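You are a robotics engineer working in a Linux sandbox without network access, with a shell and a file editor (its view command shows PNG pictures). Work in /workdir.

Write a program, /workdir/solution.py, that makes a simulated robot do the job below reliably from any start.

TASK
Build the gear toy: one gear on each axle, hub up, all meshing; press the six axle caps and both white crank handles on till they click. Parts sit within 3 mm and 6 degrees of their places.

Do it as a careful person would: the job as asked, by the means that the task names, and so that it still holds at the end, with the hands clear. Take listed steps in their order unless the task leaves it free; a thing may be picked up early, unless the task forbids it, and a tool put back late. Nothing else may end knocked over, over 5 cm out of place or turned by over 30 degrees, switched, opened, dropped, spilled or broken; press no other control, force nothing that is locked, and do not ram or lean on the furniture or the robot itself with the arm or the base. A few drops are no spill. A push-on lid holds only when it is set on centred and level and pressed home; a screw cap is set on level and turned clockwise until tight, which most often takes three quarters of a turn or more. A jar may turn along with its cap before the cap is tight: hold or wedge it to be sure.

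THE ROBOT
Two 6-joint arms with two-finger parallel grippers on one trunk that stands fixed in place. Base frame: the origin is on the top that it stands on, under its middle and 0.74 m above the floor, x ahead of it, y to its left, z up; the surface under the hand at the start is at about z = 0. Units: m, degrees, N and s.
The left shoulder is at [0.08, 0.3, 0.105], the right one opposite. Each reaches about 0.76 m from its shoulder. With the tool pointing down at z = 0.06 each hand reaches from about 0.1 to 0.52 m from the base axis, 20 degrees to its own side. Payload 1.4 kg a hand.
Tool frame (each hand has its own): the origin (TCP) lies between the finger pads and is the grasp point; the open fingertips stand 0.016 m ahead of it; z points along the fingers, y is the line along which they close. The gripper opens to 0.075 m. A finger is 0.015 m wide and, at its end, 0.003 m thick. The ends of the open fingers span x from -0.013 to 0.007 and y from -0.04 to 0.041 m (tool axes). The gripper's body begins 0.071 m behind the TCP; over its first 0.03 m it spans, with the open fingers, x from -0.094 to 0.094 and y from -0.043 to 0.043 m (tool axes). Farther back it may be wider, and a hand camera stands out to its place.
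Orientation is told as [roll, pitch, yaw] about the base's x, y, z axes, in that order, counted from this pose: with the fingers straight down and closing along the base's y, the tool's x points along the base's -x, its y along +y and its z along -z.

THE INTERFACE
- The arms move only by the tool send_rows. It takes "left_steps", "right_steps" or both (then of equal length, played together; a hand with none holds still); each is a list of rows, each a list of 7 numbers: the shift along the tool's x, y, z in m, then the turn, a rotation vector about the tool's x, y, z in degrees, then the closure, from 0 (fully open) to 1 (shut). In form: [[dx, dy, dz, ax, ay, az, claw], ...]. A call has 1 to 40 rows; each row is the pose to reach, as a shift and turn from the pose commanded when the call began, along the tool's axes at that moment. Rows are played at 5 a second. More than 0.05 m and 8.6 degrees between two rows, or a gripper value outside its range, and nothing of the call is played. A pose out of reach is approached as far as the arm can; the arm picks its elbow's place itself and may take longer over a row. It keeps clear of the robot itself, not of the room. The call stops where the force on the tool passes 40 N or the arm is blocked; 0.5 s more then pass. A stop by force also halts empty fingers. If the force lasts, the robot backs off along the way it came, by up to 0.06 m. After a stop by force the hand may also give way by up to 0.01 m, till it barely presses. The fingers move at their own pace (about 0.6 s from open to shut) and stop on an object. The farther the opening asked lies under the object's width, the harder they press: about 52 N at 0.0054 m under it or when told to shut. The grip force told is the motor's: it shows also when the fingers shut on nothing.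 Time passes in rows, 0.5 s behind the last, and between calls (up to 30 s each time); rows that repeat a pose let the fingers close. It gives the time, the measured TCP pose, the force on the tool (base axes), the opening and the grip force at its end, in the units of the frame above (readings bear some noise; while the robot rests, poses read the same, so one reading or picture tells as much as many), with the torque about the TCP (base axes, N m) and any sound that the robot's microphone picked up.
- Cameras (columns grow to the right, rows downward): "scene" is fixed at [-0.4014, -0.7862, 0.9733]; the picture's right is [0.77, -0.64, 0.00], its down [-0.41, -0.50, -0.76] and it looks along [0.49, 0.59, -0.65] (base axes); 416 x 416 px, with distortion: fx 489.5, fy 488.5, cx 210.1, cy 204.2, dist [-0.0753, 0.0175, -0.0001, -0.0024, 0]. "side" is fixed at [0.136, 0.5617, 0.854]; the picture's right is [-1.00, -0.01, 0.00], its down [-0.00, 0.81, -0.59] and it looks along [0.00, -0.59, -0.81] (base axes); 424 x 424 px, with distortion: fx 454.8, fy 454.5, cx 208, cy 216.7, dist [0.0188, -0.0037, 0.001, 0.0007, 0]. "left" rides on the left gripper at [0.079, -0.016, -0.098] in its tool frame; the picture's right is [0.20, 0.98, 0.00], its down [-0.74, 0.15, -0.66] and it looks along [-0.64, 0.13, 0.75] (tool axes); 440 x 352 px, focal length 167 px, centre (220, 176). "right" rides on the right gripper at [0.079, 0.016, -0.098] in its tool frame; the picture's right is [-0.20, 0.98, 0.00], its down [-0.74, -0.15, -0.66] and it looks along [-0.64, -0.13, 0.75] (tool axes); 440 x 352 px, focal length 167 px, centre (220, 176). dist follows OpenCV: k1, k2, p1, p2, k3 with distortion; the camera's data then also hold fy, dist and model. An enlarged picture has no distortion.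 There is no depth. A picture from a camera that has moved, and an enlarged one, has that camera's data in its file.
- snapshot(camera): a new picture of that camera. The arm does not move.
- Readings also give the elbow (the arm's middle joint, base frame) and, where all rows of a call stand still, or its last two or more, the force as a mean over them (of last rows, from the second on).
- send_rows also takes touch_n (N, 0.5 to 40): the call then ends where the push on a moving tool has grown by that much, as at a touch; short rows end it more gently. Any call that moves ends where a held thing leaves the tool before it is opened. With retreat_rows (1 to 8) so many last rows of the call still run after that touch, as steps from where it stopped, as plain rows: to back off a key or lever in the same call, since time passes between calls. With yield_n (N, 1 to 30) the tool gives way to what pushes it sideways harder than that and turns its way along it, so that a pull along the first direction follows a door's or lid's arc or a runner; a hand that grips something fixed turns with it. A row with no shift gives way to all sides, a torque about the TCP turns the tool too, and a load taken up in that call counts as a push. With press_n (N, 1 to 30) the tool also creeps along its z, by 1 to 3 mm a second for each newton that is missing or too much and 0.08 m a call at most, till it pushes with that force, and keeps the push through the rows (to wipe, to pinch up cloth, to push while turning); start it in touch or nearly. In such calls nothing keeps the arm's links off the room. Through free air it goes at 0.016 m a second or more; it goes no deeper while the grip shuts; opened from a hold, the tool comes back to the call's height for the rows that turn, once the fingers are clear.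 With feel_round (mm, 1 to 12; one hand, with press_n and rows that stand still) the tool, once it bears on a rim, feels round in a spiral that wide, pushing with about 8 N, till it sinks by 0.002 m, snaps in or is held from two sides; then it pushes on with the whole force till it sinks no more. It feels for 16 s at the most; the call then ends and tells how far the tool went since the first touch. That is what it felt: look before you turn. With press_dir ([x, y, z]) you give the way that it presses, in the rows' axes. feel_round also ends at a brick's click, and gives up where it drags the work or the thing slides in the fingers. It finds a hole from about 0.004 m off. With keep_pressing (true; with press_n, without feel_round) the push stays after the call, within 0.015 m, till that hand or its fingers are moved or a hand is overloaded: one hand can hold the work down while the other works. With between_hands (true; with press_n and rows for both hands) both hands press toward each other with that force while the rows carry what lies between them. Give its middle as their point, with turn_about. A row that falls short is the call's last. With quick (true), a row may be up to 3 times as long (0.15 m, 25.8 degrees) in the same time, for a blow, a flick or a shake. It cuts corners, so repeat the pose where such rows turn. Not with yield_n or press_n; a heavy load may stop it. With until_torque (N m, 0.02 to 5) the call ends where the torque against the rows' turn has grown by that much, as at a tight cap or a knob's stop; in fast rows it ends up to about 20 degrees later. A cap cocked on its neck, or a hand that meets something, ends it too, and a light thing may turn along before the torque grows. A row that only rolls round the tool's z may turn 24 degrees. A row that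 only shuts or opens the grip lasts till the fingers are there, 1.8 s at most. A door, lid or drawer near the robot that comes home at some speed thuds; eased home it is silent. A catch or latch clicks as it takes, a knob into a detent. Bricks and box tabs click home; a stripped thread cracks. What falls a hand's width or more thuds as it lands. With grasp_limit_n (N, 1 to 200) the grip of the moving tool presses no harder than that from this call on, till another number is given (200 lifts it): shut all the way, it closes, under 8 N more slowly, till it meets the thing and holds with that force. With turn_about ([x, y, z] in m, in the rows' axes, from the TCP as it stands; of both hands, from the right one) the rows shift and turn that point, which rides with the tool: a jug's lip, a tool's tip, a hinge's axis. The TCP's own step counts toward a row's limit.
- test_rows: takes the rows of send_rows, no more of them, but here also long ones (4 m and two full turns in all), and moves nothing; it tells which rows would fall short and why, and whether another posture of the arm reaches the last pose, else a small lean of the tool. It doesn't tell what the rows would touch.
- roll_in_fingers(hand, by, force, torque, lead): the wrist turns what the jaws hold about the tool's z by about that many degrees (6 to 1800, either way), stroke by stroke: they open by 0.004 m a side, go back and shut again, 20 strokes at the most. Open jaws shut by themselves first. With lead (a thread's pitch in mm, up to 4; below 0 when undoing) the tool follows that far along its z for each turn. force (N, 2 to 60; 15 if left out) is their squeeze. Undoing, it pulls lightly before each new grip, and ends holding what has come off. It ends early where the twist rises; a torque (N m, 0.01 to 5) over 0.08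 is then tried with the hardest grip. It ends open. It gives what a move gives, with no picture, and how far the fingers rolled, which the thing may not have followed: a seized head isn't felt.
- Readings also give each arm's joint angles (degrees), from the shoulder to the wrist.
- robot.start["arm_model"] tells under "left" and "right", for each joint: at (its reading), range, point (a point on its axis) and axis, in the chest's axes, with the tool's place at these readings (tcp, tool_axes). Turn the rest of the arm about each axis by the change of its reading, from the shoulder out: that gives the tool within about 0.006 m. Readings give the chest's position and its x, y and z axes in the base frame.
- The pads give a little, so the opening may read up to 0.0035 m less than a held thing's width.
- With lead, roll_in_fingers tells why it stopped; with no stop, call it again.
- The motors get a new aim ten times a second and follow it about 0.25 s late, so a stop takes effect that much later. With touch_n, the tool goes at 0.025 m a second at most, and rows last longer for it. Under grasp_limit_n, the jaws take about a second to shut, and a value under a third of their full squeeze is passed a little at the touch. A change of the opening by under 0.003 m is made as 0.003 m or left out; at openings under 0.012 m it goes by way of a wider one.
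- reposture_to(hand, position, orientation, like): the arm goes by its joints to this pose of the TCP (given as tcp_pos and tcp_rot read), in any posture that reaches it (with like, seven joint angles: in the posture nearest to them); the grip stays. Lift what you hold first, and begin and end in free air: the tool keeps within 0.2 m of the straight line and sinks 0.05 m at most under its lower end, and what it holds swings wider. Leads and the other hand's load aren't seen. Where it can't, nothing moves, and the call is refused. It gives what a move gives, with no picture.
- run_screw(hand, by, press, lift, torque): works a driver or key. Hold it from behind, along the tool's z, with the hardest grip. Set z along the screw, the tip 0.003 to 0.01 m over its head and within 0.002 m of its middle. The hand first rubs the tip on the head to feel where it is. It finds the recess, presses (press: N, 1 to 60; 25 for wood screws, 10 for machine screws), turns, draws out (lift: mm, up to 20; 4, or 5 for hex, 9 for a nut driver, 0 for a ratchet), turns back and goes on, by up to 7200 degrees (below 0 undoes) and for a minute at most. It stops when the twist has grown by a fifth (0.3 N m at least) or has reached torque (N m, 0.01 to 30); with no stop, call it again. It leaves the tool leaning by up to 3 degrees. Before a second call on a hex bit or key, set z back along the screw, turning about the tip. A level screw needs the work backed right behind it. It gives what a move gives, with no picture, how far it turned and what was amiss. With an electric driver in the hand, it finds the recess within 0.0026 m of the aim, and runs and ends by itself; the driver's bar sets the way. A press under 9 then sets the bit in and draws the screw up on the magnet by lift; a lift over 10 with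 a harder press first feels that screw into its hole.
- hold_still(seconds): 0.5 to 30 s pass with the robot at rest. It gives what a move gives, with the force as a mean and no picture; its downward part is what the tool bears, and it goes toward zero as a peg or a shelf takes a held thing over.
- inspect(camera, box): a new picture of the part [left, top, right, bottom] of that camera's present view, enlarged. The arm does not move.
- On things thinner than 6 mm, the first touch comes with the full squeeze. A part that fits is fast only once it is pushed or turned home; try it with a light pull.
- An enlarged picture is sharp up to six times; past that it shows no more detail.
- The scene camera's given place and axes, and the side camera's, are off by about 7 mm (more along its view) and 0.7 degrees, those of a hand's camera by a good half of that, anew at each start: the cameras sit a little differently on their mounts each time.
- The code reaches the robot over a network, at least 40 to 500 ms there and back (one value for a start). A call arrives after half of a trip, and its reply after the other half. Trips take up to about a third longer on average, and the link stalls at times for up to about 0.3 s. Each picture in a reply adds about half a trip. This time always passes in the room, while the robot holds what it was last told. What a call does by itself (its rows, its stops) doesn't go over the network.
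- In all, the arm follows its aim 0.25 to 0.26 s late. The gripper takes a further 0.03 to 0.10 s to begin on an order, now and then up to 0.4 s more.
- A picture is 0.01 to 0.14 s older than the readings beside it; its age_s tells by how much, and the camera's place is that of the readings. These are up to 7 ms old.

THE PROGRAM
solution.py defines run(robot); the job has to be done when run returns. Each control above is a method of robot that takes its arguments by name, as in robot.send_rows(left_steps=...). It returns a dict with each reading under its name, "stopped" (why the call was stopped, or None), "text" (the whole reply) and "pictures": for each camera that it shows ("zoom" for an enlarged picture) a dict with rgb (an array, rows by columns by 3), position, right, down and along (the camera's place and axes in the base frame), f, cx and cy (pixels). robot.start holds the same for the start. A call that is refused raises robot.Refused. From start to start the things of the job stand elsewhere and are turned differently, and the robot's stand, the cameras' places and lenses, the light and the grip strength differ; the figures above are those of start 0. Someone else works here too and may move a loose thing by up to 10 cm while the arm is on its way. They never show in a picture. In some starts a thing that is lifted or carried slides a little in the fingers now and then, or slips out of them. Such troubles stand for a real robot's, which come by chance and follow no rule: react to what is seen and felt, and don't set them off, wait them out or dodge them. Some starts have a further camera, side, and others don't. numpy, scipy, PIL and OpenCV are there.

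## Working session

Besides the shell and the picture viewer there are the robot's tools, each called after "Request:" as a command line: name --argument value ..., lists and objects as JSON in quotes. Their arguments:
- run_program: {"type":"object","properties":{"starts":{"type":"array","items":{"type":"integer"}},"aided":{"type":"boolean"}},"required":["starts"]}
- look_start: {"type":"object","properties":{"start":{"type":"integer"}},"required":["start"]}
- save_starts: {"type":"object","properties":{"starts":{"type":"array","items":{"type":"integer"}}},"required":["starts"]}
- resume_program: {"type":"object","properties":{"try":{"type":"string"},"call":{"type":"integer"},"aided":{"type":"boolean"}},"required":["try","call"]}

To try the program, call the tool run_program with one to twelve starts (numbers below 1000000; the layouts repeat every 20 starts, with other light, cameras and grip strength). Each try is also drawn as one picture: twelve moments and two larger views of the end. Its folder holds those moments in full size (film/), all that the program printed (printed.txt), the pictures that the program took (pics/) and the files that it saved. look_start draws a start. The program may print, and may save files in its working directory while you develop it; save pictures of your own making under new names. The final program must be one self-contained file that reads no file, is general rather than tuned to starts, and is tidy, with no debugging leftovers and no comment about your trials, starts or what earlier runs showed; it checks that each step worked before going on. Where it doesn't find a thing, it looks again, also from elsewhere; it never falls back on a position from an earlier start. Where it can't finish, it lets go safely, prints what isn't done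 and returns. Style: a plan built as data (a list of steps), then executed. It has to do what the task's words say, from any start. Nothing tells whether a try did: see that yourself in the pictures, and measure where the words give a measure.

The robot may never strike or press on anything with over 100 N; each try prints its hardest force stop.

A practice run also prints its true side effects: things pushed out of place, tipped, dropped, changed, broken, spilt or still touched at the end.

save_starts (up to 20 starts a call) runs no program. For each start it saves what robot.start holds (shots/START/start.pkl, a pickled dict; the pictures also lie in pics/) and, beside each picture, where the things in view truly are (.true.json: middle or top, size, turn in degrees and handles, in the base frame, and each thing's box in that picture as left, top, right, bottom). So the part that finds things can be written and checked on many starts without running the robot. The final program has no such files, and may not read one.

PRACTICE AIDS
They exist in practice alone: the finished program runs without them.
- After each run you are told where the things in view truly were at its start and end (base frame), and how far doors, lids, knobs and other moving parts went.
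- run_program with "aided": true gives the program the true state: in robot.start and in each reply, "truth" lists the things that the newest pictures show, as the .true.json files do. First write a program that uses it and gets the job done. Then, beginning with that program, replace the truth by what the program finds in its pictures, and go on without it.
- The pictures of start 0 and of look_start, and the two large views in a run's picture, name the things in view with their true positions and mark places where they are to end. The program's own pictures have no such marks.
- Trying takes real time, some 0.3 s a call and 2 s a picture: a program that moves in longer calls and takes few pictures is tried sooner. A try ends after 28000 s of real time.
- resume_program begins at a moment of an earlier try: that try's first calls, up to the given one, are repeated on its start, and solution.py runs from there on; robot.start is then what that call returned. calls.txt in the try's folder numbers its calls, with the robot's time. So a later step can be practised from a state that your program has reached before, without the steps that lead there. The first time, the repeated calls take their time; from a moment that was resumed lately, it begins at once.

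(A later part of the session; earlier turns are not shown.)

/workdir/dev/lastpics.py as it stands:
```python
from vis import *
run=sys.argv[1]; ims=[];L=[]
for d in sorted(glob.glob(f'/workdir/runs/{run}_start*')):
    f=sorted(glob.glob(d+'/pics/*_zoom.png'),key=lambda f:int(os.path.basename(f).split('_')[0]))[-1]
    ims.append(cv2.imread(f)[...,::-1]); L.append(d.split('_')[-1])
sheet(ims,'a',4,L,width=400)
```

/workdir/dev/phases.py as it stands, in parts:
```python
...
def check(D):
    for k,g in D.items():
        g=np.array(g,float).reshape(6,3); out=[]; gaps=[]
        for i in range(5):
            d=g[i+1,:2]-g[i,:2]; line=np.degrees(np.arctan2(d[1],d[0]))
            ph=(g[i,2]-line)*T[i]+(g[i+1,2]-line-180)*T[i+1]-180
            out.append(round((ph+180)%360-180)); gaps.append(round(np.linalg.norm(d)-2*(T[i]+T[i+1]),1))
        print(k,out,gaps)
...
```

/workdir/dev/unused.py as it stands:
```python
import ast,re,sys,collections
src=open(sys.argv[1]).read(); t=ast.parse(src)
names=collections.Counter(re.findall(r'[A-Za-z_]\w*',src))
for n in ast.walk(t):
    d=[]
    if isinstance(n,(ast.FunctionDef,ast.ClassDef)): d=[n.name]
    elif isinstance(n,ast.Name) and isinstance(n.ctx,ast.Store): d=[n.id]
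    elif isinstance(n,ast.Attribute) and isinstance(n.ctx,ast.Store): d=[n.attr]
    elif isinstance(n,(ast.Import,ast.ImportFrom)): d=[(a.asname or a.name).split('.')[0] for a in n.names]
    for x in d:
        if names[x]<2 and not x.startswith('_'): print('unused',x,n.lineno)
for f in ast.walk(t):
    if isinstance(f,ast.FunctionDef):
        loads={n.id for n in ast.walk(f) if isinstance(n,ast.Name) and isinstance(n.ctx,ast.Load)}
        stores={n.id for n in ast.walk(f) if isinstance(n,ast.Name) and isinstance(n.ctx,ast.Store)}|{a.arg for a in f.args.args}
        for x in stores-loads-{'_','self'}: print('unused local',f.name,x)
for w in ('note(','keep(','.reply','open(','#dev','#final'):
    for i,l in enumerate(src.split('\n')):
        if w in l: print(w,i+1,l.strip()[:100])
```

View /workdir/runs/021_start95/film.png

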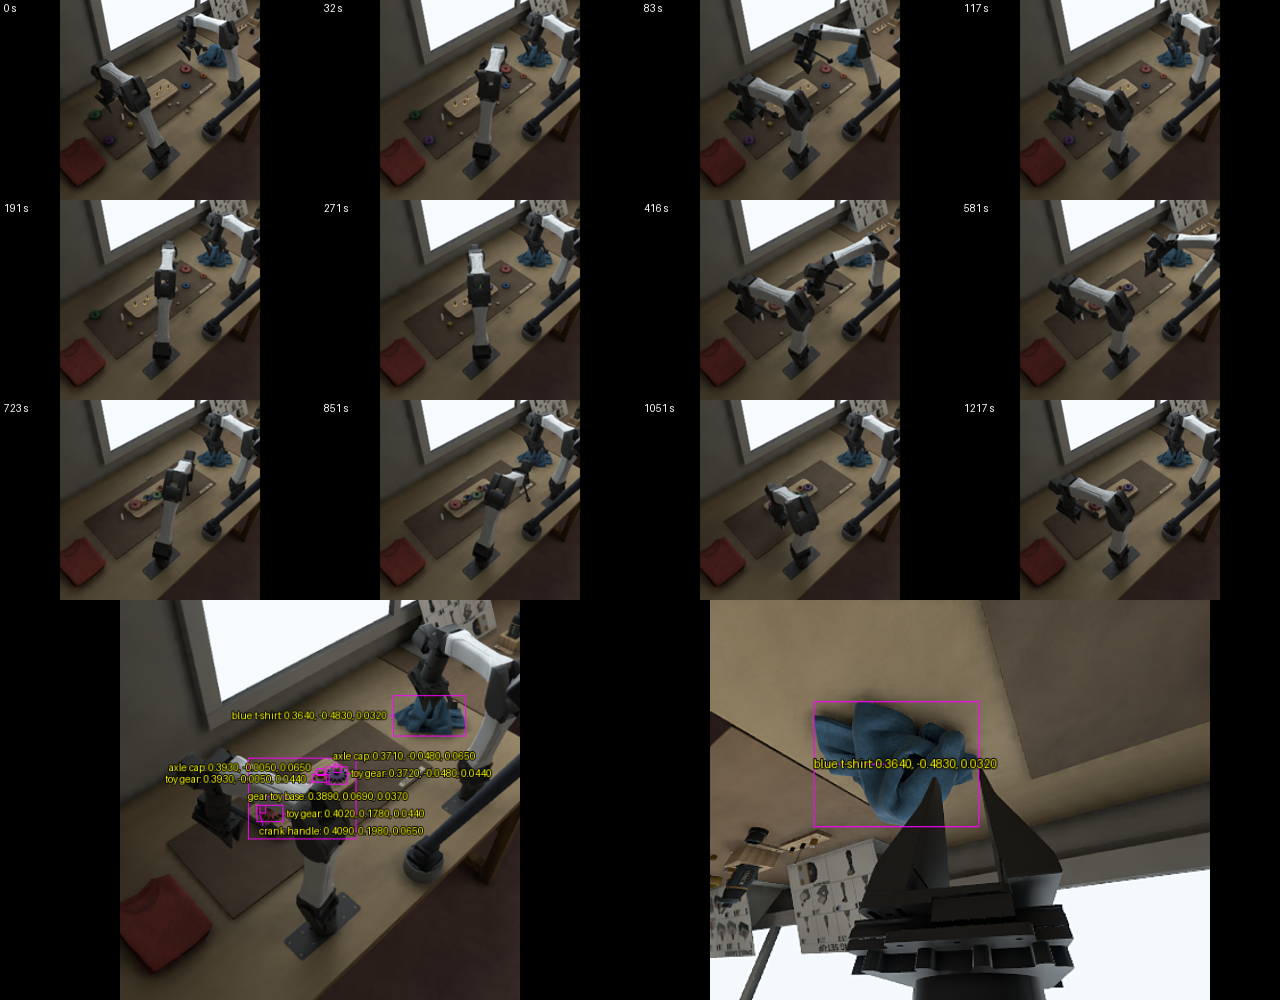

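Request:
run_program --starts '[88,89,91,92,93,94,96,98,1004,2018,3000,4015]'

```text
start 88: the program ran to its end; ended at 1141 s after 836 calls; force stops 0; side effects: none; picture: runs/022_start88/film.png
truly, at the start (base frame, m): gear toy base middle [0.39, -0.04, 0.037], turned -90.0 degrees; toy gear middle [0.505, -0.355, 0.022], turned 80.0 degrees; toy gear middle [0.532, 0.121, 0.02], turned -135.0 degrees; toy gear middle [0.356, -0.252, 0.022], turned -97.0 degrees; toy gear middle [0.5, 0.274, 0.022], turned -121.0 degrees; toy gear middle [0.3, -0.352, 0.022], turned 36.0 degrees; toy gear middle [0.342, 0.249, 0.022], turned -81.0 degrees; axle cap middle [0.218, 0.188, 0.016], turned 123.0 degrees; axle cap middle [0.271, 0.168, 0.016], turned -85.0 degrees; axle cap middle [0.235, -0.073, 0.016], turned 122.0 degrees; axle cap middle [0.163, -0.048, 0.007], turned -69.0 degrees; axle cap middle [0.234, -0.23, 0.016], turned 138.0 degrees; axle cap middle [0.219, -0.128, 0.016], turned -146.0 degrees; crank handle middle [0.419, 0.151, 0.016], turned -159.0 degrees; crank handle middle [0.514, -0.105, 0.016], turned -73.0 degrees; folded red t-shirt middle [0.33, 0.485, 0.031], turned -89.0 degrees
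truly, at the end (base frame, m): gear toy base middle [0.39, -0.04, 0.037], turned -90.0 degrees; toy gear middle [0.402, 0.07, 0.044], turned -180.0 degrees; toy gear middle [0.377, 0.023, 0.044], turned 173.0 degrees; toy gear middle [0.394, -0.014, 0.044], turned -60.0 degrees; toy gear middle [0.373, -0.066, 0.044], turned 177.0 degrees; toy gear middle [0.396, -0.114, 0.044], turned 76.0 degrees; toy gear middle [0.374, -0.157, 0.044], turned -114.0 degrees; axle cap middle [0.402, 0.07, 0.065], turned 132.0 degrees; axle cap middle [0.394, -0.014, 0.065], turned -101.0 degrees; axle cap middle [0.377, 0.023, 0.065], turned 143.0 degrees; axle cap middle [0.374, -0.157, 0.065], turned -120.0 degrees; axle cap middle [0.372, -0.066, 0.065], turned 146.0 degrees; axle cap middle [0.395, -0.114, 0.065], turned -169.0 degrees; crank handle middle [0.351, -0.065, 0.065], turned 125.0 degrees; crank handle middle [0.381, 0.07, 0.065], turned -97.0 degrees; folded red t-shirt middle [0.33, 0.485, 0.031], turned -89.0 degrees
The gear toy is built.

start 89: the program ran to its end; ended at 1071 s after 857 calls; force stops 0; side effects: none; picture: runs/022_start89/film.png
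truly, at the start (base frame, m): gear toy base middle [0.354, -0.01, 0.037], turned 92.0 degrees; toy gear middle [0.462, -0.334, 0.022], turned -176.0 degrees; toy gear middle [0.484, 0.137, 0.019], turned 32.0 degrees; toy gear middle [0.275, -0.26, 0.022], turned 10.0 degrees; toy gear middle [0.452, 0.224, 0.022], turned -93.0 degrees; toy gear middle [0.29, -0.358, 0.022], turned -67.0 degrees; toy gear middle [0.329, 0.27, 0.022], turned 108.0 degrees; axle cap middle [0.189, 0.218, 0.016], turned 98.0 degrees; axle cap middle [0.199, 0.142, 0.016], turned 60.0 degrees; axle cap middle [0.197, -0.113, 0.016], turned -91.0 degrees; axle cap middle [0.097, -0.054, 0.007], turned -169.0 degrees; axle cap middle [0.137, -0.05, 0.007], turned 135.0 degrees; axle cap middle [0.053, -0.105, 0.007], turned 57.0 degrees; crank handle middle [0.484, -0.092, 0.007], turned 0.0 degrees; crank handle middle [0.469, -0.231, 0.015], turned -85.0 degrees; folded red t-shirt middle [0.28, 0.485, 0.031], turned -89.0 degrees
truly, at the end (base frame, m): gear toy base middle [0.354, -0.01, 0.037], turned 92.0 degrees; toy gear middle [0.346, -0.12, 0.044], turned -134.0 degrees; toy gear middle [0.369, -0.072, 0.044], turned -12.0 degrees; toy gear middle [0.351, -0.036, 0.044], turned 37.0 degrees; toy gear middle [0.37, 0.018, 0.044], turned -99.0 degrees; toy gear middle [0.346, 0.064, 0.044], turned 11.0 degrees; toy gear middle [0.365, 0.108, 0.044], turned 67.0 degrees; axle cap middle [0.37, 0.017, 0.065], turned 43.0 degrees; axle cap middle [0.365, 0.108, 0.065], turned 77.0 degrees; axle cap middle [0.346, 0.064, 0.065], turned -61.0 degrees; axle cap middle [0.369, -0.072, 0.065], turned -129.0 degrees; axle cap middle [0.346, -0.12, 0.065], turned -65.0 degrees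; axle cap middle [0.351, -0.036, 0.065], turned 76.0 degrees; crank handle middle [0.331, -0.135, 0.065], turned -85.0 degrees; crank handle middle [0.367, -0.004, 0.065], turned -84.0 degrees; folded red t-shirt middle [0.28, 0.485, 0.031], turned -89.0 degrees
axle cap at axle 3: the axle cap is no longer where it was
The gear toy is built.

start 91: the program ran to its end; ended at 1003 s after 873 calls; force stops 0; side effects: none; picture: runs/022_start91/film.png
truly, at the start (base frame, m): gear toy base middle [0.389, 0.075, 0.037], turned -89.0 degrees; toy gear middle [0.429, -0.218, 0.022], turned -22.0 degrees; toy gear middle [0.32, 0.283, 0.022], turned -39.0 degrees; toy gear middle [0.329, -0.147, 0.022], turned 11.0 degrees; toy gear middle [0.526, 0.307, 0.021], turned 50.0 degrees; toy gear middle [0.327, -0.267, 0.022], turned 52.0 degrees; toy gear middle [0.389, 0.393, 0.022], turned 155.0 degrees; axle cap middle [0.276, 0.335, 0.016], turned -46.0 degrees; axle cap middle [0.233, 0.185, 0.016], turned 147.0 degrees; axle cap middle [0.295, 0.038, 0.016], turned -102.0 degrees; axle cap middle [0.266, -0.081, 0.016], turned 88.0 degrees; axle cap middle [0.221, 0.107, 0.016], turned 82.0 degrees; axle cap middle [0.226, -0.019, 0.016], turned -49.0 degrees; crank handle middle [0.494, 0.133, 0.016], turned -49.0 degrees; crank handle middle [0.566, -0.121, 0.007], turned 146.0 degrees; blue t-shirt middle [0.364, -0.483, 0.032], its own corners (two of the hem, then the upper outer ends) [[0.359, -0.404, 0.001], [0.369, -0.476, 0.001], [0.266, -0.533, 0.001], [0.441, -0.428, 0.001]], the middle of its top edge [0.342, -0.567, 0.005], 20% lying open
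truly, at the end (base frame, m): gear toy base middle [0.389, 0.075, 0.037], turned -89.0 degrees; toy gear middle [0.398, 0.185, 0.044], turned 11.0 degrees; toy gear middle [0.375, 0.137, 0.044], turned -60.0 degrees; toy gear middle [0.392, 0.101, 0.044], turned 38.0 degrees; toy gear middle [0.372, 0.048, 0.044], turned 16.0 degrees; toy gear middle [0.396, 0.001, 0.044], turned 84.0 degrees; toy gear middle [0.376, -0.043, 0.044], turned 91.0 degrees; axle cap middle [0.372, 0.048, 0.065], turned -98.0 degrees; axle cap middle [0.392, 0.101, 0.065], turned 147.0 degrees; axle cap middle [0.399, 0.184, 0.065], turned -74.0 degrees; axle cap middle [0.375, 0.137, 0.065], turned 119.0 degrees; axle cap middle [0.376, -0.043, 0.065], turned 59.0 degrees; axle cap middle [0.396, 0.001, 0.065], turned -23.0 degrees; crank handle middle [0.392, 0.054, 0.065], turned 175.0 degrees; crank handle middle [0.419, 0.189, 0.065], turned -110.0 degrees; blue t-shirt middle [0.364, -0.483, 0.032], its own corners (two of the hem, then the upper outer ends) [[0.359, -0.404, 0.001], [0.369, -0.476, 0.001], [0.266, -0.533, 0.001], [0.441, -0.428, 0.001]], the middle of its top edge [0.342, -0.567, 0.005], 20% lying open
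The gear toy is built.

start 92: the program ran to its end; ended at 1448 s after 1153 calls; force stops 0; side effects: none; picture: runs/022_start92/film.png
truly, at the start (base frame, m): gear toy base middle [0.34, -0.04, 0.037], turned -90.0 degrees; toy gear middle [0.487, -0.305, 0.02], turned -38.0 degrees; toy gear middle [0.29, 0.161, 0.022], turned 58.0 degrees; toy gear middle [0.302, -0.247, 0.022], turned 10.0 degrees; toy gear middle [0.39, 0.2, 0.022], turned 60.0 degrees; toy gear middle [0.274, -0.456, 0.013], turned 93.0 degrees; toy gear middle [0.328, 0.316, 0.022], turned 92.0 degrees; axle cap middle [0.231, 0.143, 0.016], turned 71.0 degrees; axle cap middle [0.173, 0.097, 0.016], turned -121.0 degrees; axle cap middle [0.18, -0.228, 0.016], turned -43.0 degrees; axle cap middle [0.133, -0.076, 0.007], turned 102.0 degrees; axle cap middle [0.135, -0.138, 0.007], turned -105.0 degrees; axle cap middle [0.124, -0.003, 0.009], turned -100.0 degrees; crank handle middle [0.489, -0.076, 0.011], turned 91.0 degrees; crank handle middle [0.462, -0.211, 0.016], turned 127.0 degrees; folded red t-shirt middle [0.28, 0.485, 0.031], turned -89.0 degrees
truly, at the end (base frame, m): gear toy base middle [0.34, -0.04, 0.037], turned -90.0 degrees; toy gear middle [0.351, 0.07, 0.044], turned 14.0 degrees; toy gear middle [0.327, 0.023, 0.044], turned 21.0 degrees; toy gear middle [0.344, -0.014, 0.044], turned 38.0 degrees; toy gear middle [0.322, -0.066, 0.044], turned -13.0 degrees; toy gear middle [0.345, -0.113, 0.044], turned 156.0 degrees; toy gear middle [0.324, -0.157, 0.044], turned 38.0 degrees; axle cap middle [0.322, -0.066, 0.065], turned 41.0 degrees; axle cap middle [0.324, -0.157, 0.065], turned -163.0 degrees; axle cap middle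 [0.345, -0.114, 0.065], turned -88.0 degrees; axle cap middle [0.352, 0.07, 0.065], turned 153.0 degrees; axle cap middle [0.327, 0.023, 0.065], turned -107.0 degrees; axle cap middle [0.343, -0.014, 0.065], turned 146.0 degrees; crank handle middle [0.343, -0.071, 0.065], turned -2.0 degrees; crank handle middle [0.372, 0.075, 0.065], turned -5.0 degrees; folded red t-shirt middle [0.28, 0.485, 0.031], turned -89.0 degrees
axle cap at axle 6: the right arm finds no free way
The gear toy is built.

start 93: the program ran to its end; ended at 1120 s after 938 calls; force stops 0; side effects: none; picture: runs/022_start93/film.png
truly, at the start (base frame, m): gear toy base middle [0.4, -0.097, 0.037], turned -91.0 degrees; toy gear middle [0.527, -0.377, 0.022], turned -32.0 degrees; toy gear middle [0.338, 0.114, 0.022], turned -41.0 degrees; toy gear middle [0.519, -0.234, 0.022], turned 55.0 degrees; toy gear middle [0.533, 0.188, 0.022], turned 68.0 degrees; toy gear middle [0.356, -0.484, 0.02], turned 30.0 degrees; toy gear middle [0.424, 0.255, 0.022], turned -55.0 degrees; axle cap middle [0.204, 0.118, 0.007], turned 45.0 degrees; axle cap middle [0.266, 0.16, 0.016], turned -131.0 degrees; axle cap middle [0.248, -0.267, 0.016], turned 118.0 degrees; axle cap middle [0.285, -0.087, 0.016], turned 175.0 degrees; axle cap middle [0.233, -0.119, 0.016], turned -138.0 degrees; axle cap middle [0.132, -0.143, 0.007], turned -133.0 degrees; crank handle middle [0.487, -0.119, 0.016], turned 61.0 degrees; crank handle middle [0.418, -0.297, 0.016], turned -90.0 degrees; folded red t-shirt middle [0.33, 0.435, 0.031], turned -89.0 degrees
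truly, at the end (base frame, m): gear toy base middle [0.4, -0.097, 0.037], turned -91.0 degrees; toy gear middle [0.413, 0.012, 0.044], turned 45.0 degrees; toy gear middle [0.388, -0.034, 0.044], turned -60.0 degrees; toy gear middle [0.404, -0.071, 0.044], turned 93.0 degrees; toy gear middle [0.381, -0.123, 0.044], turned -10.0 degrees; toy gear middle [0.404, -0.171, 0.044], turned 80.0 degrees; toy gear middle [0.383, -0.215, 0.044], turned -116.0 degrees; axle cap middle [0.413, 0.012, 0.065], turned 44.0 degrees; axle cap middle [0.388, -0.034, 0.065], turned -142.0 degrees; axle cap middle [0.404, -0.171, 0.065], turned 129.0 degrees; axle cap middle [0.382, -0.123, 0.065], turned 165.0 degrees; axle cap middle [0.382, -0.214, 0.065], turned -176.0 degrees; axle cap middle [0.404, -0.071, 0.065], turned -134.0 degrees; crank handle middle [0.403, -0.127, 0.065], turned 72.0 degrees; crank handle middle [0.428, 0.027, 0.065], turned -113.0 degrees; folded red t-shirt middle [0.33, 0.435, 0.031], turned -89.0 degrees
yellow gear at axle 5: the yellow gear is no longer where it was
The gear toy is built.

start 94: the program ran to its end; ended at 1037 s after 847 calls; force stops 0; side effects: none; picture: runs/022_start94/film.png
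truly, at the start (base frame, m): gear toy base middle [0.34, -0.04, 0.037], turned -90.0 degrees; toy gear middle [0.488, -0.272, 0.02], turned 67.0 degrees; toy gear middle [0.275, 0.17, 0.022], turned -40.0 degrees; toy gear middle [0.335, -0.258, 0.022], turned 95.0 degrees; toy gear middle [0.485, 0.209, 0.02], turned 115.0 degrees; toy gear middle [0.246, -0.374, 0.022], turned 135.0 degrees; toy gear middle [0.272, 0.325, 0.022], turned 177.0 degrees; axle cap middle [0.133, 0.097, 0.007], turned 121.0 degrees; axle cap middle [0.229, -0.238, 0.016], turned 92.0 degrees; axle cap middle [0.151, -0.123, 0.007], turned 79.0 degrees; axle cap middle [0.156, -0.033, 0.011], turned -13.0 degrees; axle cap middle [0.206, -0.201, 0.016], turned -172.0 degrees; axle cap middle [0.198, -0.056, 0.016], turned -150.0 degrees; crank handle middle [0.453, -0.148, 0.016], turned 97.0 degrees; crank handle middle [0.469, -0.113, 0.016], turned -178.0 degrees; folded red t-shirt middle [0.28, 0.485, 0.031], turned -89.0 degrees
truly, at the end (base frame, m): gear toy base middle [0.34, -0.04, 0.037], turned -90.0 degrees; toy gear middle [0.352, 0.069, 0.044], turned 88.0 degrees; toy gear middle [0.327, 0.023, 0.044], turned -61.0 degrees; toy gear middle [0.343, -0.014, 0.044], turned 126.0 degrees; toy gear middle [0.322, -0.067, 0.044], turned 82.0 degrees; toy gear middle [0.346, -0.114, 0.044], turned -170.0 degrees; toy gear middle [0.324, -0.157, 0.044], turned 91.0 degrees; axle cap middle [0.344, -0.014, 0.065], turned 143.0 degrees; axle cap middle [0.322, -0.066, 0.065], turned 111.0 degrees; axle cap middle [0.345, -0.114, 0.065], turned 116.0 degrees; axle cap middle [0.352, 0.07, 0.065], turned -109.0 degrees; axle cap middle [0.327, 0.023, 0.065], turned 168.0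 degrees; axle cap middle [0.324, -0.157, 0.065], turned -174.0 degrees; crank handle middle [0.325, -0.045, 0.065], turned 74.0 degrees; crank handle middle [0.353, 0.091, 0.065], turned -125.0 degrees; folded red t-shirt middle [0.28, 0.485, 0.031], turned -89.0 degrees
The gear toy is built.

start 96: the program ran to its end; ended at 1430 s after 899 calls; force stops 0; side effects: none; picture: runs/022_start96/film.png
truly, at the start (base frame, m): gear toy base middle [0.39, 0.06, 0.037], turned -90.0 degrees; toy gear middle [0.412, -0.323, 0.022], turned -104.0 degrees; toy gear middle [0.354, 0.273, 0.022], turned 105.0 degrees; toy gear middle [0.325, -0.16, 0.022], turned 10.0 degrees; toy gear middle [0.489, 0.29, 0.022], turned -81.0 degrees; toy gear middle [0.325, -0.243, 0.022], turned -13.0 degrees; toy gear middle [0.415, 0.4, 0.022], turned -58.0 degrees; axle cap middle [0.217, 0.182, 0.016], turned -107.0 degrees; axle cap middle [0.265, 0.305, 0.016], turned -115.0 degrees; axle cap middle [0.178, 0.099, 0.009], turned 73.0 degrees; axle cap middle [0.237, -0.088, 0.016], turned -172.0 degrees; axle cap middle [0.183, -0.026, 0.007], turned -164.0 degrees; axle cap middle [0.233, 0.046, 0.016], turned -143.0 degrees; crank handle middle [0.576, 0.074, 0.007], turned -25.0 degrees; crank handle middle [0.511, 0.193, 0.016], turned -12.0 degrees; blue t-shirt middle [0.364, -0.483, 0.032], its own corners (two of the hem, then the upper outer ends) [[0.359, -0.404, 0.001], [0.369, -0.476, 0.001], [0.266, -0.533, 0.001], [0.441, -0.428, 0.001]], the middle of its top edge [0.342, -0.567, 0.005], 20% lying open
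truly, at the end (base frame, m): gear toy base middle [0.39, 0.06, 0.037], turned -90.0 degrees; toy gear middle [0.401, 0.17, 0.044], turned 10.0 degrees; toy gear middle [0.377, 0.124, 0.044], turned 73.0 degrees; toy gear middle [0.394, 0.086, 0.044], turned 37.0 degrees; toy gear middle [0.372, 0.034, 0.044], turned -81.0 degrees; toy gear middle [0.395, -0.013, 0.044], turned 13.0 degrees; toy gear middle [0.374, -0.057, 0.044], turned -116.0 degrees; axle cap middle [0.377, 0.123, 0.065], turned -99.0 degrees; axle cap middle [0.372, 0.034, 0.065], turned -153.0 degrees; axle cap middle [0.402, 0.17, 0.065], turned 94.0 degrees; axle cap middle [0.374, -0.057, 0.065], turned 180.0 degrees; axle cap middle [0.395, -0.013, 0.065], turned -145.0 degrees; axle cap middle [0.393, 0.086, 0.065], turned -122.0 degrees; crank handle middle [0.375, 0.013, 0.065], turned 24.0 degrees; crank handle middle [0.422, 0.174, 0.065], turned -94.0 degrees; blue t-shirt middle [0.364, -0.483, 0.032], its own corners (two of the hem, then the upper outer ends) [[0.359, -0.404, 0.001], [0.369, -0.476, 0.001], [0.266, -0.533, 0.001], [0.441, -0.428, 0.001]], the middle of its top edge [0.342, -0.567, 0.005], 20% lying open
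crank handle at axle 6: the crank handle is no longer where it was
The gear toy is built.

start 98: the program ran to its end; ended at 1221 s after 980 calls; force stops 0; side effects: none; picture: runs/022_start98/film.png
truly, at the start (base frame, m): gear toy base middle [0.51, 0.078, 0.036], turned 169.0 degrees; toy gear middle [0.52, -0.275, 0.022], turned 81.0 degrees; toy gear middle [0.325, 0.22, 0.022], turned -40.0 degrees; toy gear middle [0.475, -0.13, 0.022], turned 97.0 degrees; toy gear middle [0.508, 0.323, 0.022], turned -130.0 degrees; toy gear middle [0.337, -0.35, 0.022], turned -21.0 degrees; toy gear middle [0.32, 0.341, 0.022], turned -141.0 degrees; axle cap middle [0.229, 0.229, 0.016], turned 120.0 degrees; axle cap middle [0.234, 0.071, 0.016], turned 31.0 degrees; axle cap middle [0.221, -0.123, 0.016], turned -7.0 degrees; axle cap middle [0.144, -0.012, 0.007], turned 50.0 degrees; axle cap middle [0.286, -0.105, 0.016], turned -104.0 degrees; axle cap middle [0.264, 0.021, 0.016], turned 124.0 degrees; crank handle middle [0.502, -0.051, 0.016], turned -172.0 degrees; crank handle middle [0.533, -0.093, 0.013], turned 32.0 degrees; blue t-shirt middle [0.364, -0.533, 0.032], its own corners (two of the hem, then the upper outer ends) [[0.359, -0.454, 0.001], [0.369, -0.526, 0.001], [0.266, -0.583, 0.001], [0.441, -0.478, 0.001]], the middle of its top edge [0.342, -0.617, 0.005], 20% lying open
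truly, at the end (base frame, m): gear toy base middle [0.51, 0.078, 0.036], turned 169.0 degrees; toy gear middle [0.615, 0.045, 0.041], turned 107.0 degrees; toy gear middle [0.574, 0.078, 0.041], turned -70.0 degrees; toy gear middle [0.535, 0.069, 0.042], turned 115.0 degrees; toy gear middle [0.488, 0.1, 0.043], turned 179.0 degrees; toy gear middle [0.437, 0.086, 0.043], turned 18.0 degrees; toy gear middle [0.398, 0.115, 0.044], turned -167.0 degrees; axle cap middle [0.575, 0.079, 0.062], turned 80.0 degrees; axle cap middle [0.616, 0.045, 0.062], turned 29.0 degrees; axle cap middle [0.488, 0.1, 0.064], turned 34.0 degrees; axle cap middle [0.398, 0.116, 0.065], turned 90.0 degrees; axle cap middle [0.535, 0.069, 0.063], turned -65.0 degrees; axle cap middle [0.437, 0.087, 0.065], turned 142.0 degrees; crank handle middle [0.467, 0.1, 0.064], turned -165.0 degrees; crank handle middle [0.609, 0.066, 0.062], turned 64.0 degrees; folded red t-shirt middle [0.33, 0.535, 0.031], turned -89.0 degrees
axle cap at axle 5: the axle cap is no longer where it was
axle cap at axle 5: the axle cap is no longer where it was
The gear toy is built.

start 1004: the program ran to its end; ended at 1150 s after 863 calls; force stops 0; side effects: none; picture: runs/022_start1004/film.png
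truly, at the start (base frame, m): gear toy base middle [0.439, -0.087, 0.036], turned -179.0 degrees; toy gear middle [0.417, -0.302, 0.022], turned 89.0 degrees; toy gear middle [0.316, 0.172, 0.022], turned -27.0 degrees; toy gear middle [0.325, -0.21, 0.022], turned 10.0 degrees; toy gear middle [0.428, 0.273, 0.022], turned 3.0 degrees; toy gear middle [0.264, -0.284, 0.022], turned 2.0 degrees; toy gear middle [0.422, 0.382, 0.022], turned 178.0 degrees; axle cap middle [0.219, 0.134, 0.016], turned 1.0 degrees; axle cap middle [0.227, 0.25, 0.016], turned 175.0 degrees; axle cap middle [0.168, -0.049, 0.007], turned -28.0 degrees; axle cap middle [0.231, 0.003, 0.016], turned 71.0 degrees; axle cap middle [0.245, -0.065, 0.016], turned -113.0 degrees; axle cap middle [0.293, 0.009, 0.016], turned -179.0 degrees; crank handle middle [0.548, 0.05, 0.007], turned 1.0 degrees; crank handle middle [0.379, -0.184, 0.016], turned -167.0 degrees; blue t-shirt middle [0.364, -0.533, 0.032], its own corners (two of the hem, then the upper outer ends) [[0.359, -0.454, 0.001], [0.369, -0.526, 0.001], [0.266, -0.583, 0.001], [0.441, -0.478, 0.001]], the middle of its top edge [0.342, -0.617, 0.005], 20% lying open
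truly, at the end (base frame, m): gear toy base middle [0.439, -0.087, 0.036], turned -179.0 degrees; toy gear middle [0.549, -0.097, 0.042], turned 98.0 degrees; toy gear middle [0.502, -0.073, 0.042], turned -56.0 degrees; toy gear middle [0.466, -0.09, 0.043], turned 35.0 degrees; toy gear middle [0.412, -0.07, 0.043], turned -32.0 degrees; toy gear middle [0.365, -0.093, 0.044], turned 28.0 degrees; toy gear middle [0.322, -0.073, 0.044], turned 104.0 degrees; axle cap middle [0.466, -0.09, 0.064], turned -40.0 degrees; axle cap middle [0.549, -0.097, 0.063], turned 75.0 degrees; axle cap middle [0.322, -0.073, 0.065], turned -48.0 degrees; axle cap middle [0.413, -0.07, 0.064], turned 46.0 degrees; axle cap middle [0.366, -0.093, 0.065], turned -133.0 degrees; axle cap middle [0.502, -0.073, 0.063], turned 147.0 degrees; crank handle middle [0.546, -0.076, 0.063], turned -50.0 degrees; crank handle middle [0.43, -0.081, 0.064], turned -131.0 degrees; folded red t-shirt middle [0.33, 0.535, 0.031], turned -89.0 degrees
The gear toy is built.

start 2018: the program ran to its end; ended at 1243 s after 953 calls; force stops 0; side effects: none; picture: runs/022_start2018/film.png
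truly, at the start (base frame, m): gear toy base middle [0.51, 0.078, 0.036], turned 169.0 degrees; toy gear middle [0.52, -0.275, 0.022], turned 81.0 degrees; toy gear middle [0.325, 0.22, 0.022], turned -40.0 degrees; toy gear middle [0.475, -0.13, 0.022], turned 97.0 degrees; toy gear middle [0.508, 0.323, 0.022], turned -130.0 degrees; toy gear middle [0.337, -0.35, 0.022], turned -21.0 degrees; toy gear middle [0.32, 0.341, 0.022], turned -141.0 degrees; axle cap middle [0.229, 0.229, 0.016], turned 120.0 degrees; axle cap middle [0.234, 0.071, 0.016], turned 31.0 degrees; axle cap middle [0.221, -0.123, 0.016], turned -7.0 degrees; axle cap middle [0.144, -0.012, 0.007], turned 50.0 degrees; axle cap middle [0.286, -0.105, 0.016], turned -104.0 degrees; axle cap middle [0.264, 0.021, 0.016], turned 124.0 degrees; crank handle middle [0.502, -0.051, 0.016], turned -172.0 degrees; crank handle middle [0.533, -0.093, 0.013], turned 32.0 degrees; blue t-shirt middle [0.364, -0.533, 0.032], its own corners (two of the hem, then the upper outer ends) [[0.359, -0.454, 0.001], [0.369, -0.526, 0.001], [0.266, -0.583, 0.001], [0.441, -0.478, 0.001]], the middle of its top edge [0.342, -0.617, 0.005], 20% lying open
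truly, at the end (base frame, m): gear toy base middle [0.511, 0.078, 0.036], turned 169.0 degrees; toy gear middle [0.616, 0.045, 0.041], turned 109.0 degrees; toy gear middle [0.575, 0.078, 0.041], turned -74.0 degrees; toy gear middle [0.536, 0.069, 0.042], turned 116.0 degrees; toy gear middle [0.488, 0.1, 0.043], turned 178.0 degrees; toy gear middle [0.437, 0.086, 0.043], turned 19.0 degrees; toy gear middle [0.398, 0.115, 0.044], turned -166.0 degrees; axle cap middle [0.616, 0.046, 0.062], turned 179.0 degrees; axle cap middle [0.438, 0.087, 0.065], turned 48.0 degrees; axle cap middle [0.575, 0.079, 0.062], turned 46.0 degrees; axle cap middle [0.399, 0.116, 0.065], turned 89.0 degrees; axle cap middle [0.536, 0.069, 0.063], turned -64.0 degrees; axle cap middle [0.488, 0.1, 0.064], turned 138.0 degrees; crank handle middle [0.467, 0.101, 0.064], turned -164.0 degrees; crank handle middle [0.609, 0.066, 0.062], turned 127.0 degrees; folded red t-shirt middle [0.33, 0.535, 0.031], turned -89.0 degrees
orange gear at axle 2: the orange gear is no longer where it was
The gear toy is built.

start 3000: the program ran to its end; ended at 1689 s after 988 calls; force stops 0; side effects: none; picture: runs/022_start3000/film.png
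truly, at the start (base frame, m): gear toy base middle [0.34, -0.04, 0.037], turned -90.0 degrees; toy gear middle [0.425, -0.328, 0.022], turned 0.0 degrees; toy gear middle [0.275, 0.17, 0.022], turned -40.0 degrees; toy gear middle [0.266, -0.251, 0.022], turned -24.0 degrees; toy gear middle [0.397, 0.285, 0.022], turned -106.0 degrees; toy gear middle [0.255, -0.361, 0.022], turned 138.0 degrees; toy gear middle [0.3, 0.27, 0.022], turned 160.0 degrees; axle cap middle [0.212, 0.226, 0.016], turned 139.0 degrees; axle cap middle [0.152, 0.049, 0.007], turned -131.0 degrees; axle cap middle [0.093, 0.009, 0.007], turned 107.0 degrees; axle cap middle [0.113, -0.109, 0.007], turned 41.0 degrees; axle cap middle [0.043, -0.152, 0.007], turned 62.0 degrees; axle cap middle [0.132, 0.013, 0.007], turned 53.0 degrees; crank handle middle [0.541, -0.192, 0.007], turned 155.0 degrees; crank handle middle [0.42, -0.252, 0.016], turned 103.0 degrees; folded red t-shirt middle [0.28, 0.485, 0.031], turned -89.0 degrees
truly, at the end (base frame, m): gear toy base middle [0.34, -0.04, 0.037], turned -90.0 degrees; toy gear middle [0.352, 0.069, 0.044], turned 65.0 degrees; toy gear middle [0.327, 0.023, 0.044], turned -58.0 degrees; toy gear middle [0.343, -0.014, 0.044], turned 65.0 degrees; toy gear middle [0.323, -0.066, 0.044], turned 174.0 degrees; toy gear middle [0.345, -0.114, 0.044], turned -171.0 degrees; toy gear middle [0.324, -0.158, 0.044], turned 115.0 degrees; axle cap middle [0.322, -0.066, 0.065], turned 69.0 degrees; axle cap middle [0.344, -0.014, 0.065], turned -158.0 degrees; axle cap middle [0.327, 0.023, 0.065], turned -154.0 degrees; axle cap middle [0.324, -0.157, 0.065], turned -5.0 degrees; axle cap middle [0.345, -0.114, 0.065], turned 54.0 degrees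; axle cap middle [0.352, 0.07, 0.065], turned 103.0 degrees; crank handle middle [0.301, -0.064, 0.065], turned -171.0 degrees; crank handle middle [0.361, 0.089, 0.065], turned -154.0 degrees; folded red t-shirt middle [0.28, 0.485, 0.031], turned -89.0 degrees
blue gear at axle 4: the blue gear is no longer where it was
axle cap at axle 6: the right arm finds no free way
The gear toy is built.

start 4015: the program ran to its end; ended at 1584 s after 975 calls; force stops 0; side effects: none; picture: runs/022_start4015/film.png
truly, at the start (base frame, m): gear toy base middle [0.389, 0.069, 0.037], turned -91.0 degrees; toy gear middle [0.423, -0.259, 0.022], turned 25.0 degrees; toy gear middle [0.327, 0.279, 0.022], turned -41.0 degrees; toy gear middle [0.32, -0.15, 0.022], turned 9.0 degrees; toy gear middle [0.515, 0.376, 0.022], turned 166.0 degrees; toy gear middle [0.302, -0.292, 0.022], turned 15.0 degrees; toy gear middle [0.326, 0.415, 0.022], turned -128.0 degrees; axle cap middle [0.243, 0.271, 0.016], turned 86.0 degrees; axle cap middle [0.182, 0.221, 0.007], turned -1.0 degrees; axle cap middle [0.192, -0.047, 0.009], turned 81.0 degrees; axle cap middle [0.183, -0.015, 0.007], turned -43.0 degrees; axle cap middle [0.255, -0.013, 0.016], turned -26.0 degrees; axle cap middle [0.28, 0.029, 0.016], turned -76.0 degrees; crank handle middle [0.397, 0.275, 0.016], turned -30.0 degrees; crank handle middle [0.533, -0.039, 0.007], turned 1.0 degrees; blue t-shirt middle [0.364, -0.483, 0.032], its own corners (two of the hem, then the upper outer ends) [[0.359, -0.404, 0.001], [0.369, -0.476, 0.001], [0.266, -0.533, 0.001], [0.441, -0.428, 0.001]], the middle of its top edge [0.342, -0.567, 0.005], 20% lying open
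truly, at the end (base frame, m): gear toy base middle [0.389, 0.069, 0.037], turned -91.0 degrees; toy gear middle [0.402, 0.178, 0.044], turned 72.0 degrees; toy gear middle [0.377, 0.132, 0.044], turned -69.0 degrees; toy gear middle [0.393, 0.095, 0.044], turned 38.0 degrees; toy gear middle [0.371, 0.042, 0.044], turned 122.0 degrees; toy gear middle [0.393, -0.005, 0.044], turned 47.0 degrees; toy gear middle [0.371, -0.048, 0.044], turned 166.0 degrees; axle cap middle [0.371, 0.043, 0.065], turned 35.0 degrees; axle cap middle [0.402, 0.178, 0.065], turned -156.0 degrees; axle cap middle [0.393, 0.095, 0.065], turned 20.0 degrees; axle cap middle [0.377, 0.132, 0.065], turned -173.0 degrees; axle cap middle [0.393, -0.005, 0.065], turned -8.0 degrees; axle cap middle [0.371, -0.048, 0.065], turned -96.0 degrees; crank handle middle [0.36, 0.061, 0.065], turned -115.0 degrees; crank handle middle [0.408, 0.199, 0.065], turned -125.0 degrees; blue t-shirt middle [0.364, -0.483, 0.032], its own corners (two of the hem, then the upper outer ends) [[0.359, -0.404, 0.001], [0.369, -0.476, 0.001], [0.266, -0.533, 0.001], [0.441, -0.428, 0.001]], the middle of its top edge [0.342, -0.567, 0.005], 20% lying open
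The gear toy is built.
```

```bash
cd /workdir/dev; python - <<'E'
import phases,numpy as np
np.set_printoptions(legacy='1.25')
phases.check({88:[402,70,-180,377,23,173,394,-14,-60,373,-66,177,396,-114,76,374,-157,-114],
89:[346,-120,-134,369,-72,-12,351,-36,37,370,18,-99,346,64,11,365,108,67],
91:[398,185,11,375,137,-60,392,101,38,372,48,16,396,1,84,376,-43,91],
92:[351,70,14,327,23,21,344,-14,38,322,-66,-13,345,-113,156,324,-157,38],
93:[413,12,45,388,-34,-60,404,-71,93,381,-123,-10,404,-171,80,383,-215,-116],
94:[352,69,88,327,23,-61,343,-14,126,322,-67,82,346,-114,-170,324,-157,91],
96:[401,170,10,377,124,73,394,86,37,372,34,-81,395,-13,13,374,-57,-116],
98:[615,45,107,574,78,-70,535,69,115,488,100,179,437,86,18,398,115,-167],
1004:[549,-97,98,502,-73,-56,466,-90,35,412,-70,-32,365,-93,28,322,-73,104],
2018:[616,45,109,575,78,-74,536,69,116,488,100,178,437,86,19,398,115,-166],
3000:[352,69,65,327,23,-58,343,-14,65,323,-66,174,345,-114,-171,324,-158,115],
4015:[402,178,72,377,132,-69,393,95,38,371,42,122,393,-5,47,371,-48,166]})
E
python lastpics.py 022; grep -h "no click" ../runs/02[12]_*/printed.txt | wc -l
```

```text
88 [-48, -10, 28, 46, -6] [1.2, 0.7, 0.1, 1.2, 0.3]
89 [-42, -3, -57, -30, -11] [1.2, 0.2, 1.2, -0.1, -0.1]
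91 [24, 10, 31, 33, 1] [1.2, -0.2, 0.6, 0.8, 0.3]
92 [43, -50, -10, -46, 4] [0.8, 0.7, 0.5, 0.3, 0.8]
93 [-8, -12, 4, -26, -32] [0.4, 0.3, 0.9, 1.2, 0.8]
94 [38, 16, 9, -11, 44] [0.4, 0.3, 1.0, 0.8, 0.3]
96 [40, 6, -30, -44, 18] [-0.1, 1.6, 0.5, 0.3, 0.8]
98 [36, 20, -41, -55, -19] [0.6, 0.0, 0.3, 0.9, 0.6]
1004 [39, 6, -63, -10, -5] [0.8, -0.2, 1.6, 0.3, -0.6]
2018 [40, 0, -60, -61, 5] [0.6, 0.0, 1.1, 0.9, 0.6]
3000 [8, 28, 13, 74, -28] [0.4, 0.3, -0.3, 0.8, 0.8]
4015 [46, -24, -21, -30, 24] [0.4, 0.3, 1.4, -0.1, 0.3]
0
```

View /workdir/view/a.png

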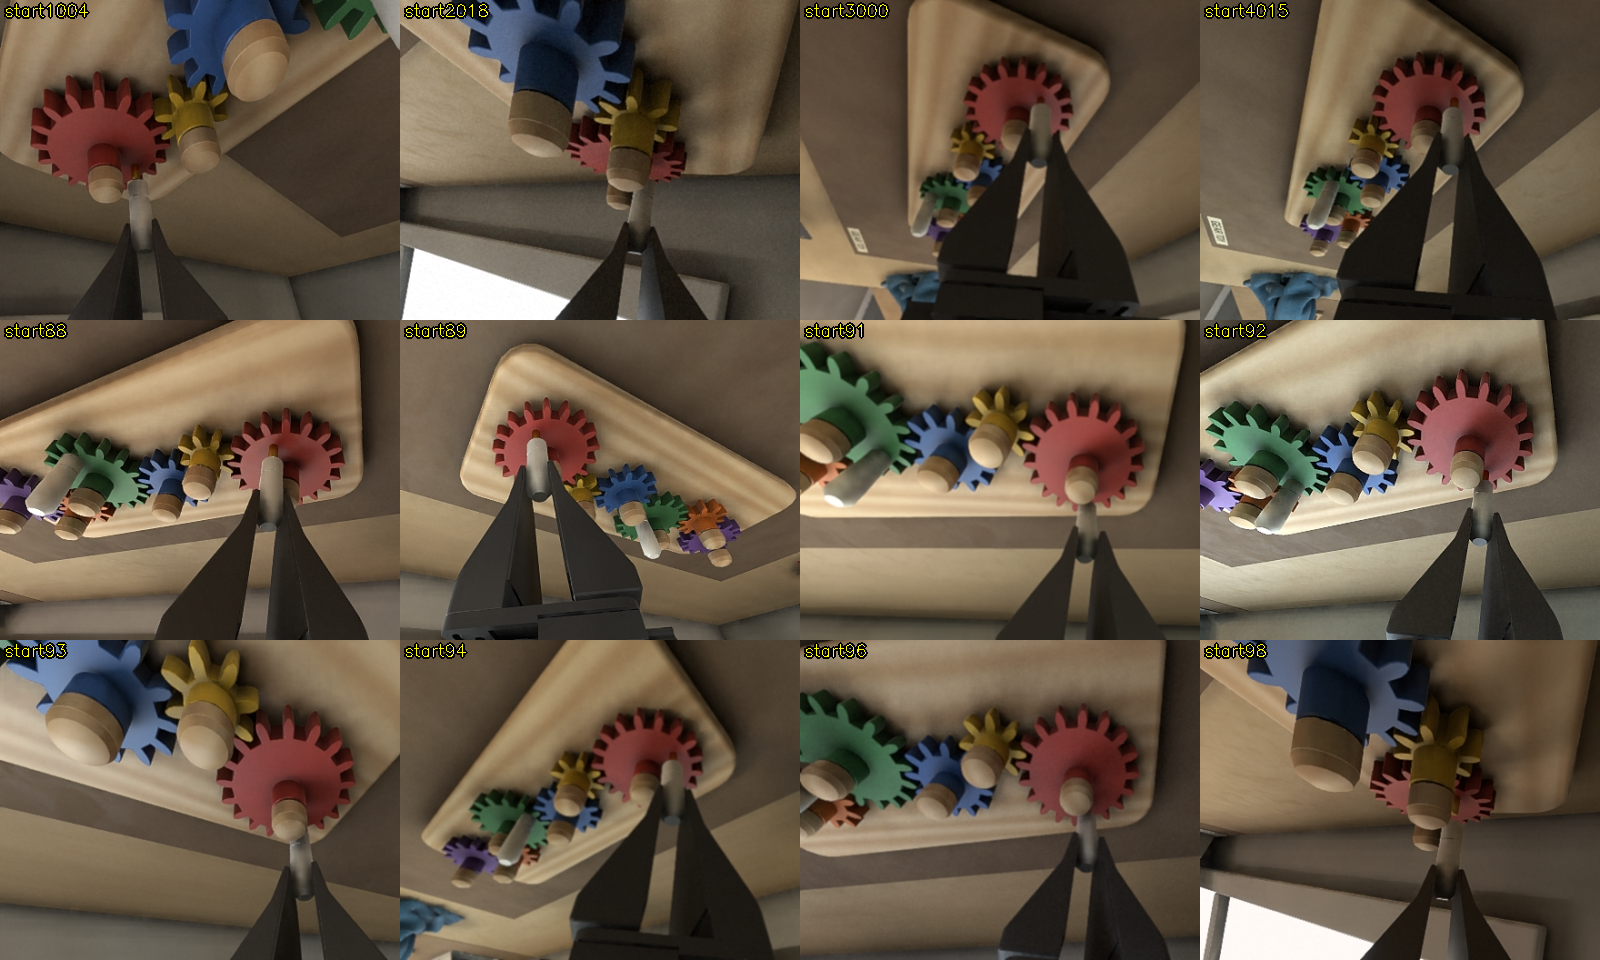

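```bash
cd /workdir; cmp solution.py runs/022_start88/solution.py && cmp solution.py runs/021_start81/solution.py && echo same_as_tested; python dev/unused.py solution.py; grep -n "^import\|^from" solution.py; echo ---; grep -n -i "trial\|\brun [0-9]\|start [0-9]\|debug\|todo\|earlier\|truth\|open(\|np.load\|imwrite\|pickle\|sleep" solution.py; echo ---; grep -n "#" solution.py | grep -v "# ----" | cut -c1-170; echo ---; grep -n "print(" solution.py; echo; cat runs/021_start*/printed.txt runs/022_start*/printed.txt | sed 's/^[^:]*: //' | sed -E 's/row [0-9]+//; s/(left|right) (arm|hand)/ARM/g; s/the (axle cap|crank handle|[a-z]+ gear) is/PART is/' | sort | uniq -c; for d in runs/021_start* runs/022_start*; do grep -l "no longer" $d/printed.txt; done | wc -l; grep -l "finds no" runs/02[12]_start*/printed.txt
```

```text
same_as_tested
2:import contextlib
3:import copy
4:import functools
5:import itertools
6:import re
7:from dataclasses import dataclass
9:import cv2
10:import numpy as np
11:from scipy.optimize import least_squares
12:from scipy.spatial import ConvexHull
---
1076:    sight, trials = unit(point - view.eye), []
1084:        trials.append((score, shifted(T, view.eye + ray * ((middle - view.eye) @ normal) / (ray @ normal) - middle)))
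1086:    likeliest = {0, len(trials) - 1, *np.argsort([-score for score, _ in trials])[:tries]}
1087:    fits = [fit(kind.shape, trials[k][1], [view], doubt, reaches, others) for k in likeliest]
1138:    trials = []
1147:        trials.append((score.max(), pose(R, plan.points[np.unravel_index(score.argmax(), score.shape)])))
1148:    return fit(MAT_SHAPE, max(trials, key=lambda trial: trial[0])[1], views, spread((5, 5, 1), (0.2, 0.2, 1)), (8, 5, 3))
---
621:# The toy's base has its origin in the middle of the board's top.
649:    bodies: list  # cylinders (x, y, radius, bottom, top) that enclose it
650:    width: float  # where the fingers take it
651:    grip: tuple  # the best height for the pads, the lowest for the fingertips, and how far these pass the axis
652:    travel: float  # from the top of its axle or pin down to its seat
716:# One finger in the tool's axes, y counted outward from its pad: rings of corners from the tip to the root.
781:    # How far the joints' zeros, the foot's pose and the tool's pose may differ from the readings.
791:        self.load = None  # the part in the fingers, with its pose in the tool's frame
792:        self.shunned = []  # tool poses that did not work, each with what it costs to try it again
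793:        self.misreadings = [np.zeros(6)]  # how the tool's pose by the camera's place differs from its reading
796:        self.way = None  # the way each joint came to rest, while the arm stands settled
801:    # -- where the tool is
840:    # -- pictures
877:    # -- moves
1153:MAT = 1  # the mat's place in the lists of floors, things and obstacles
1170:    tries: int = 0  # how often a hand has come for it in vain
1222:        self.mounted = {}  # each finished step, and its part's pose on the base
1224:    # -- the toy
1261:    # -- what is in the way
1318:REST = (-15, 0.25, 0.16, 12)  # where an idle hand waits: degrees toward the other arm, reach, height and tilt
1388:    # The play between the open fingers and the part, how far the fingers stay short of the hold, and what that costs.
1511:    onward: np.ndarray  # for each hold, the cost of the way from there
1512:    stops: list  # the seat and the layovers, each with the cost of the way from there
1538:LIFT = -np.eye(6)[1]  # the turn of the shoulder that raises the hand
1539:# Where the hand goes to search the bench: degrees toward the other arm, reach, height, tilt and turn of the wrist.
1545:LIKENESSES = (0.55, 0.49, 0.45)  # asked of a find, in one search of the bench after another
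1546:LIKENESS_IN_PLACE = 0.4  # asked of a part that is seen again where it was
1559:        self.busy = None  # the arm that is not at rest
1560:        self.unfound = {}  # of each kind, how many parts the last search left missing
1563:    # -- getting about
1618:    # -- calibration
1696:    # -- the toy
1764:    # -- loose parts
1887:HELD_PRESS, FINGERTIP_PRESS = 24, 32  # N; a part slides in the fingers under more than the first
1888:ROUNDS = 24  # of taking a part, for one step
1889:FAILED_COST, REFUSED_COST = 8, 30  # of a grasp that went wrong, and of one that the robot cannot take up
1909:        self.grasp = None  # the one that is being tried
1910:        self.clicks = 0  # as many as the hand had heard before it set the latest part on
1971:    # -- taking and leaving
2084:    # -- mounting
---
1923:                        print(f"No {step.kind.name} is to be seen.")
1930:                print(f"{step}: {trouble}")
2152:            print(f"{step}: it is pressed down, but no click was heard.")
2235:        print(f"Stopped: {trouble}")
2238:    print("Not done: " + ", ".join(left) if left else "The gear toy is built.")

     16 PART is no longer where it was
     24 The gear toy is built.
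      3 the ARM finds no free way
      1 the ARM finds no way to go on
      3 the ARM was stopped: stopped in  (ARM): the held thing left the tool; the commanded pose is now the measured one
12
runs/021_start80/printed.txt
runs/021_start90/printed.txt
runs/022_start3000/printed.txt
runs/022_start92/printed.txt
```

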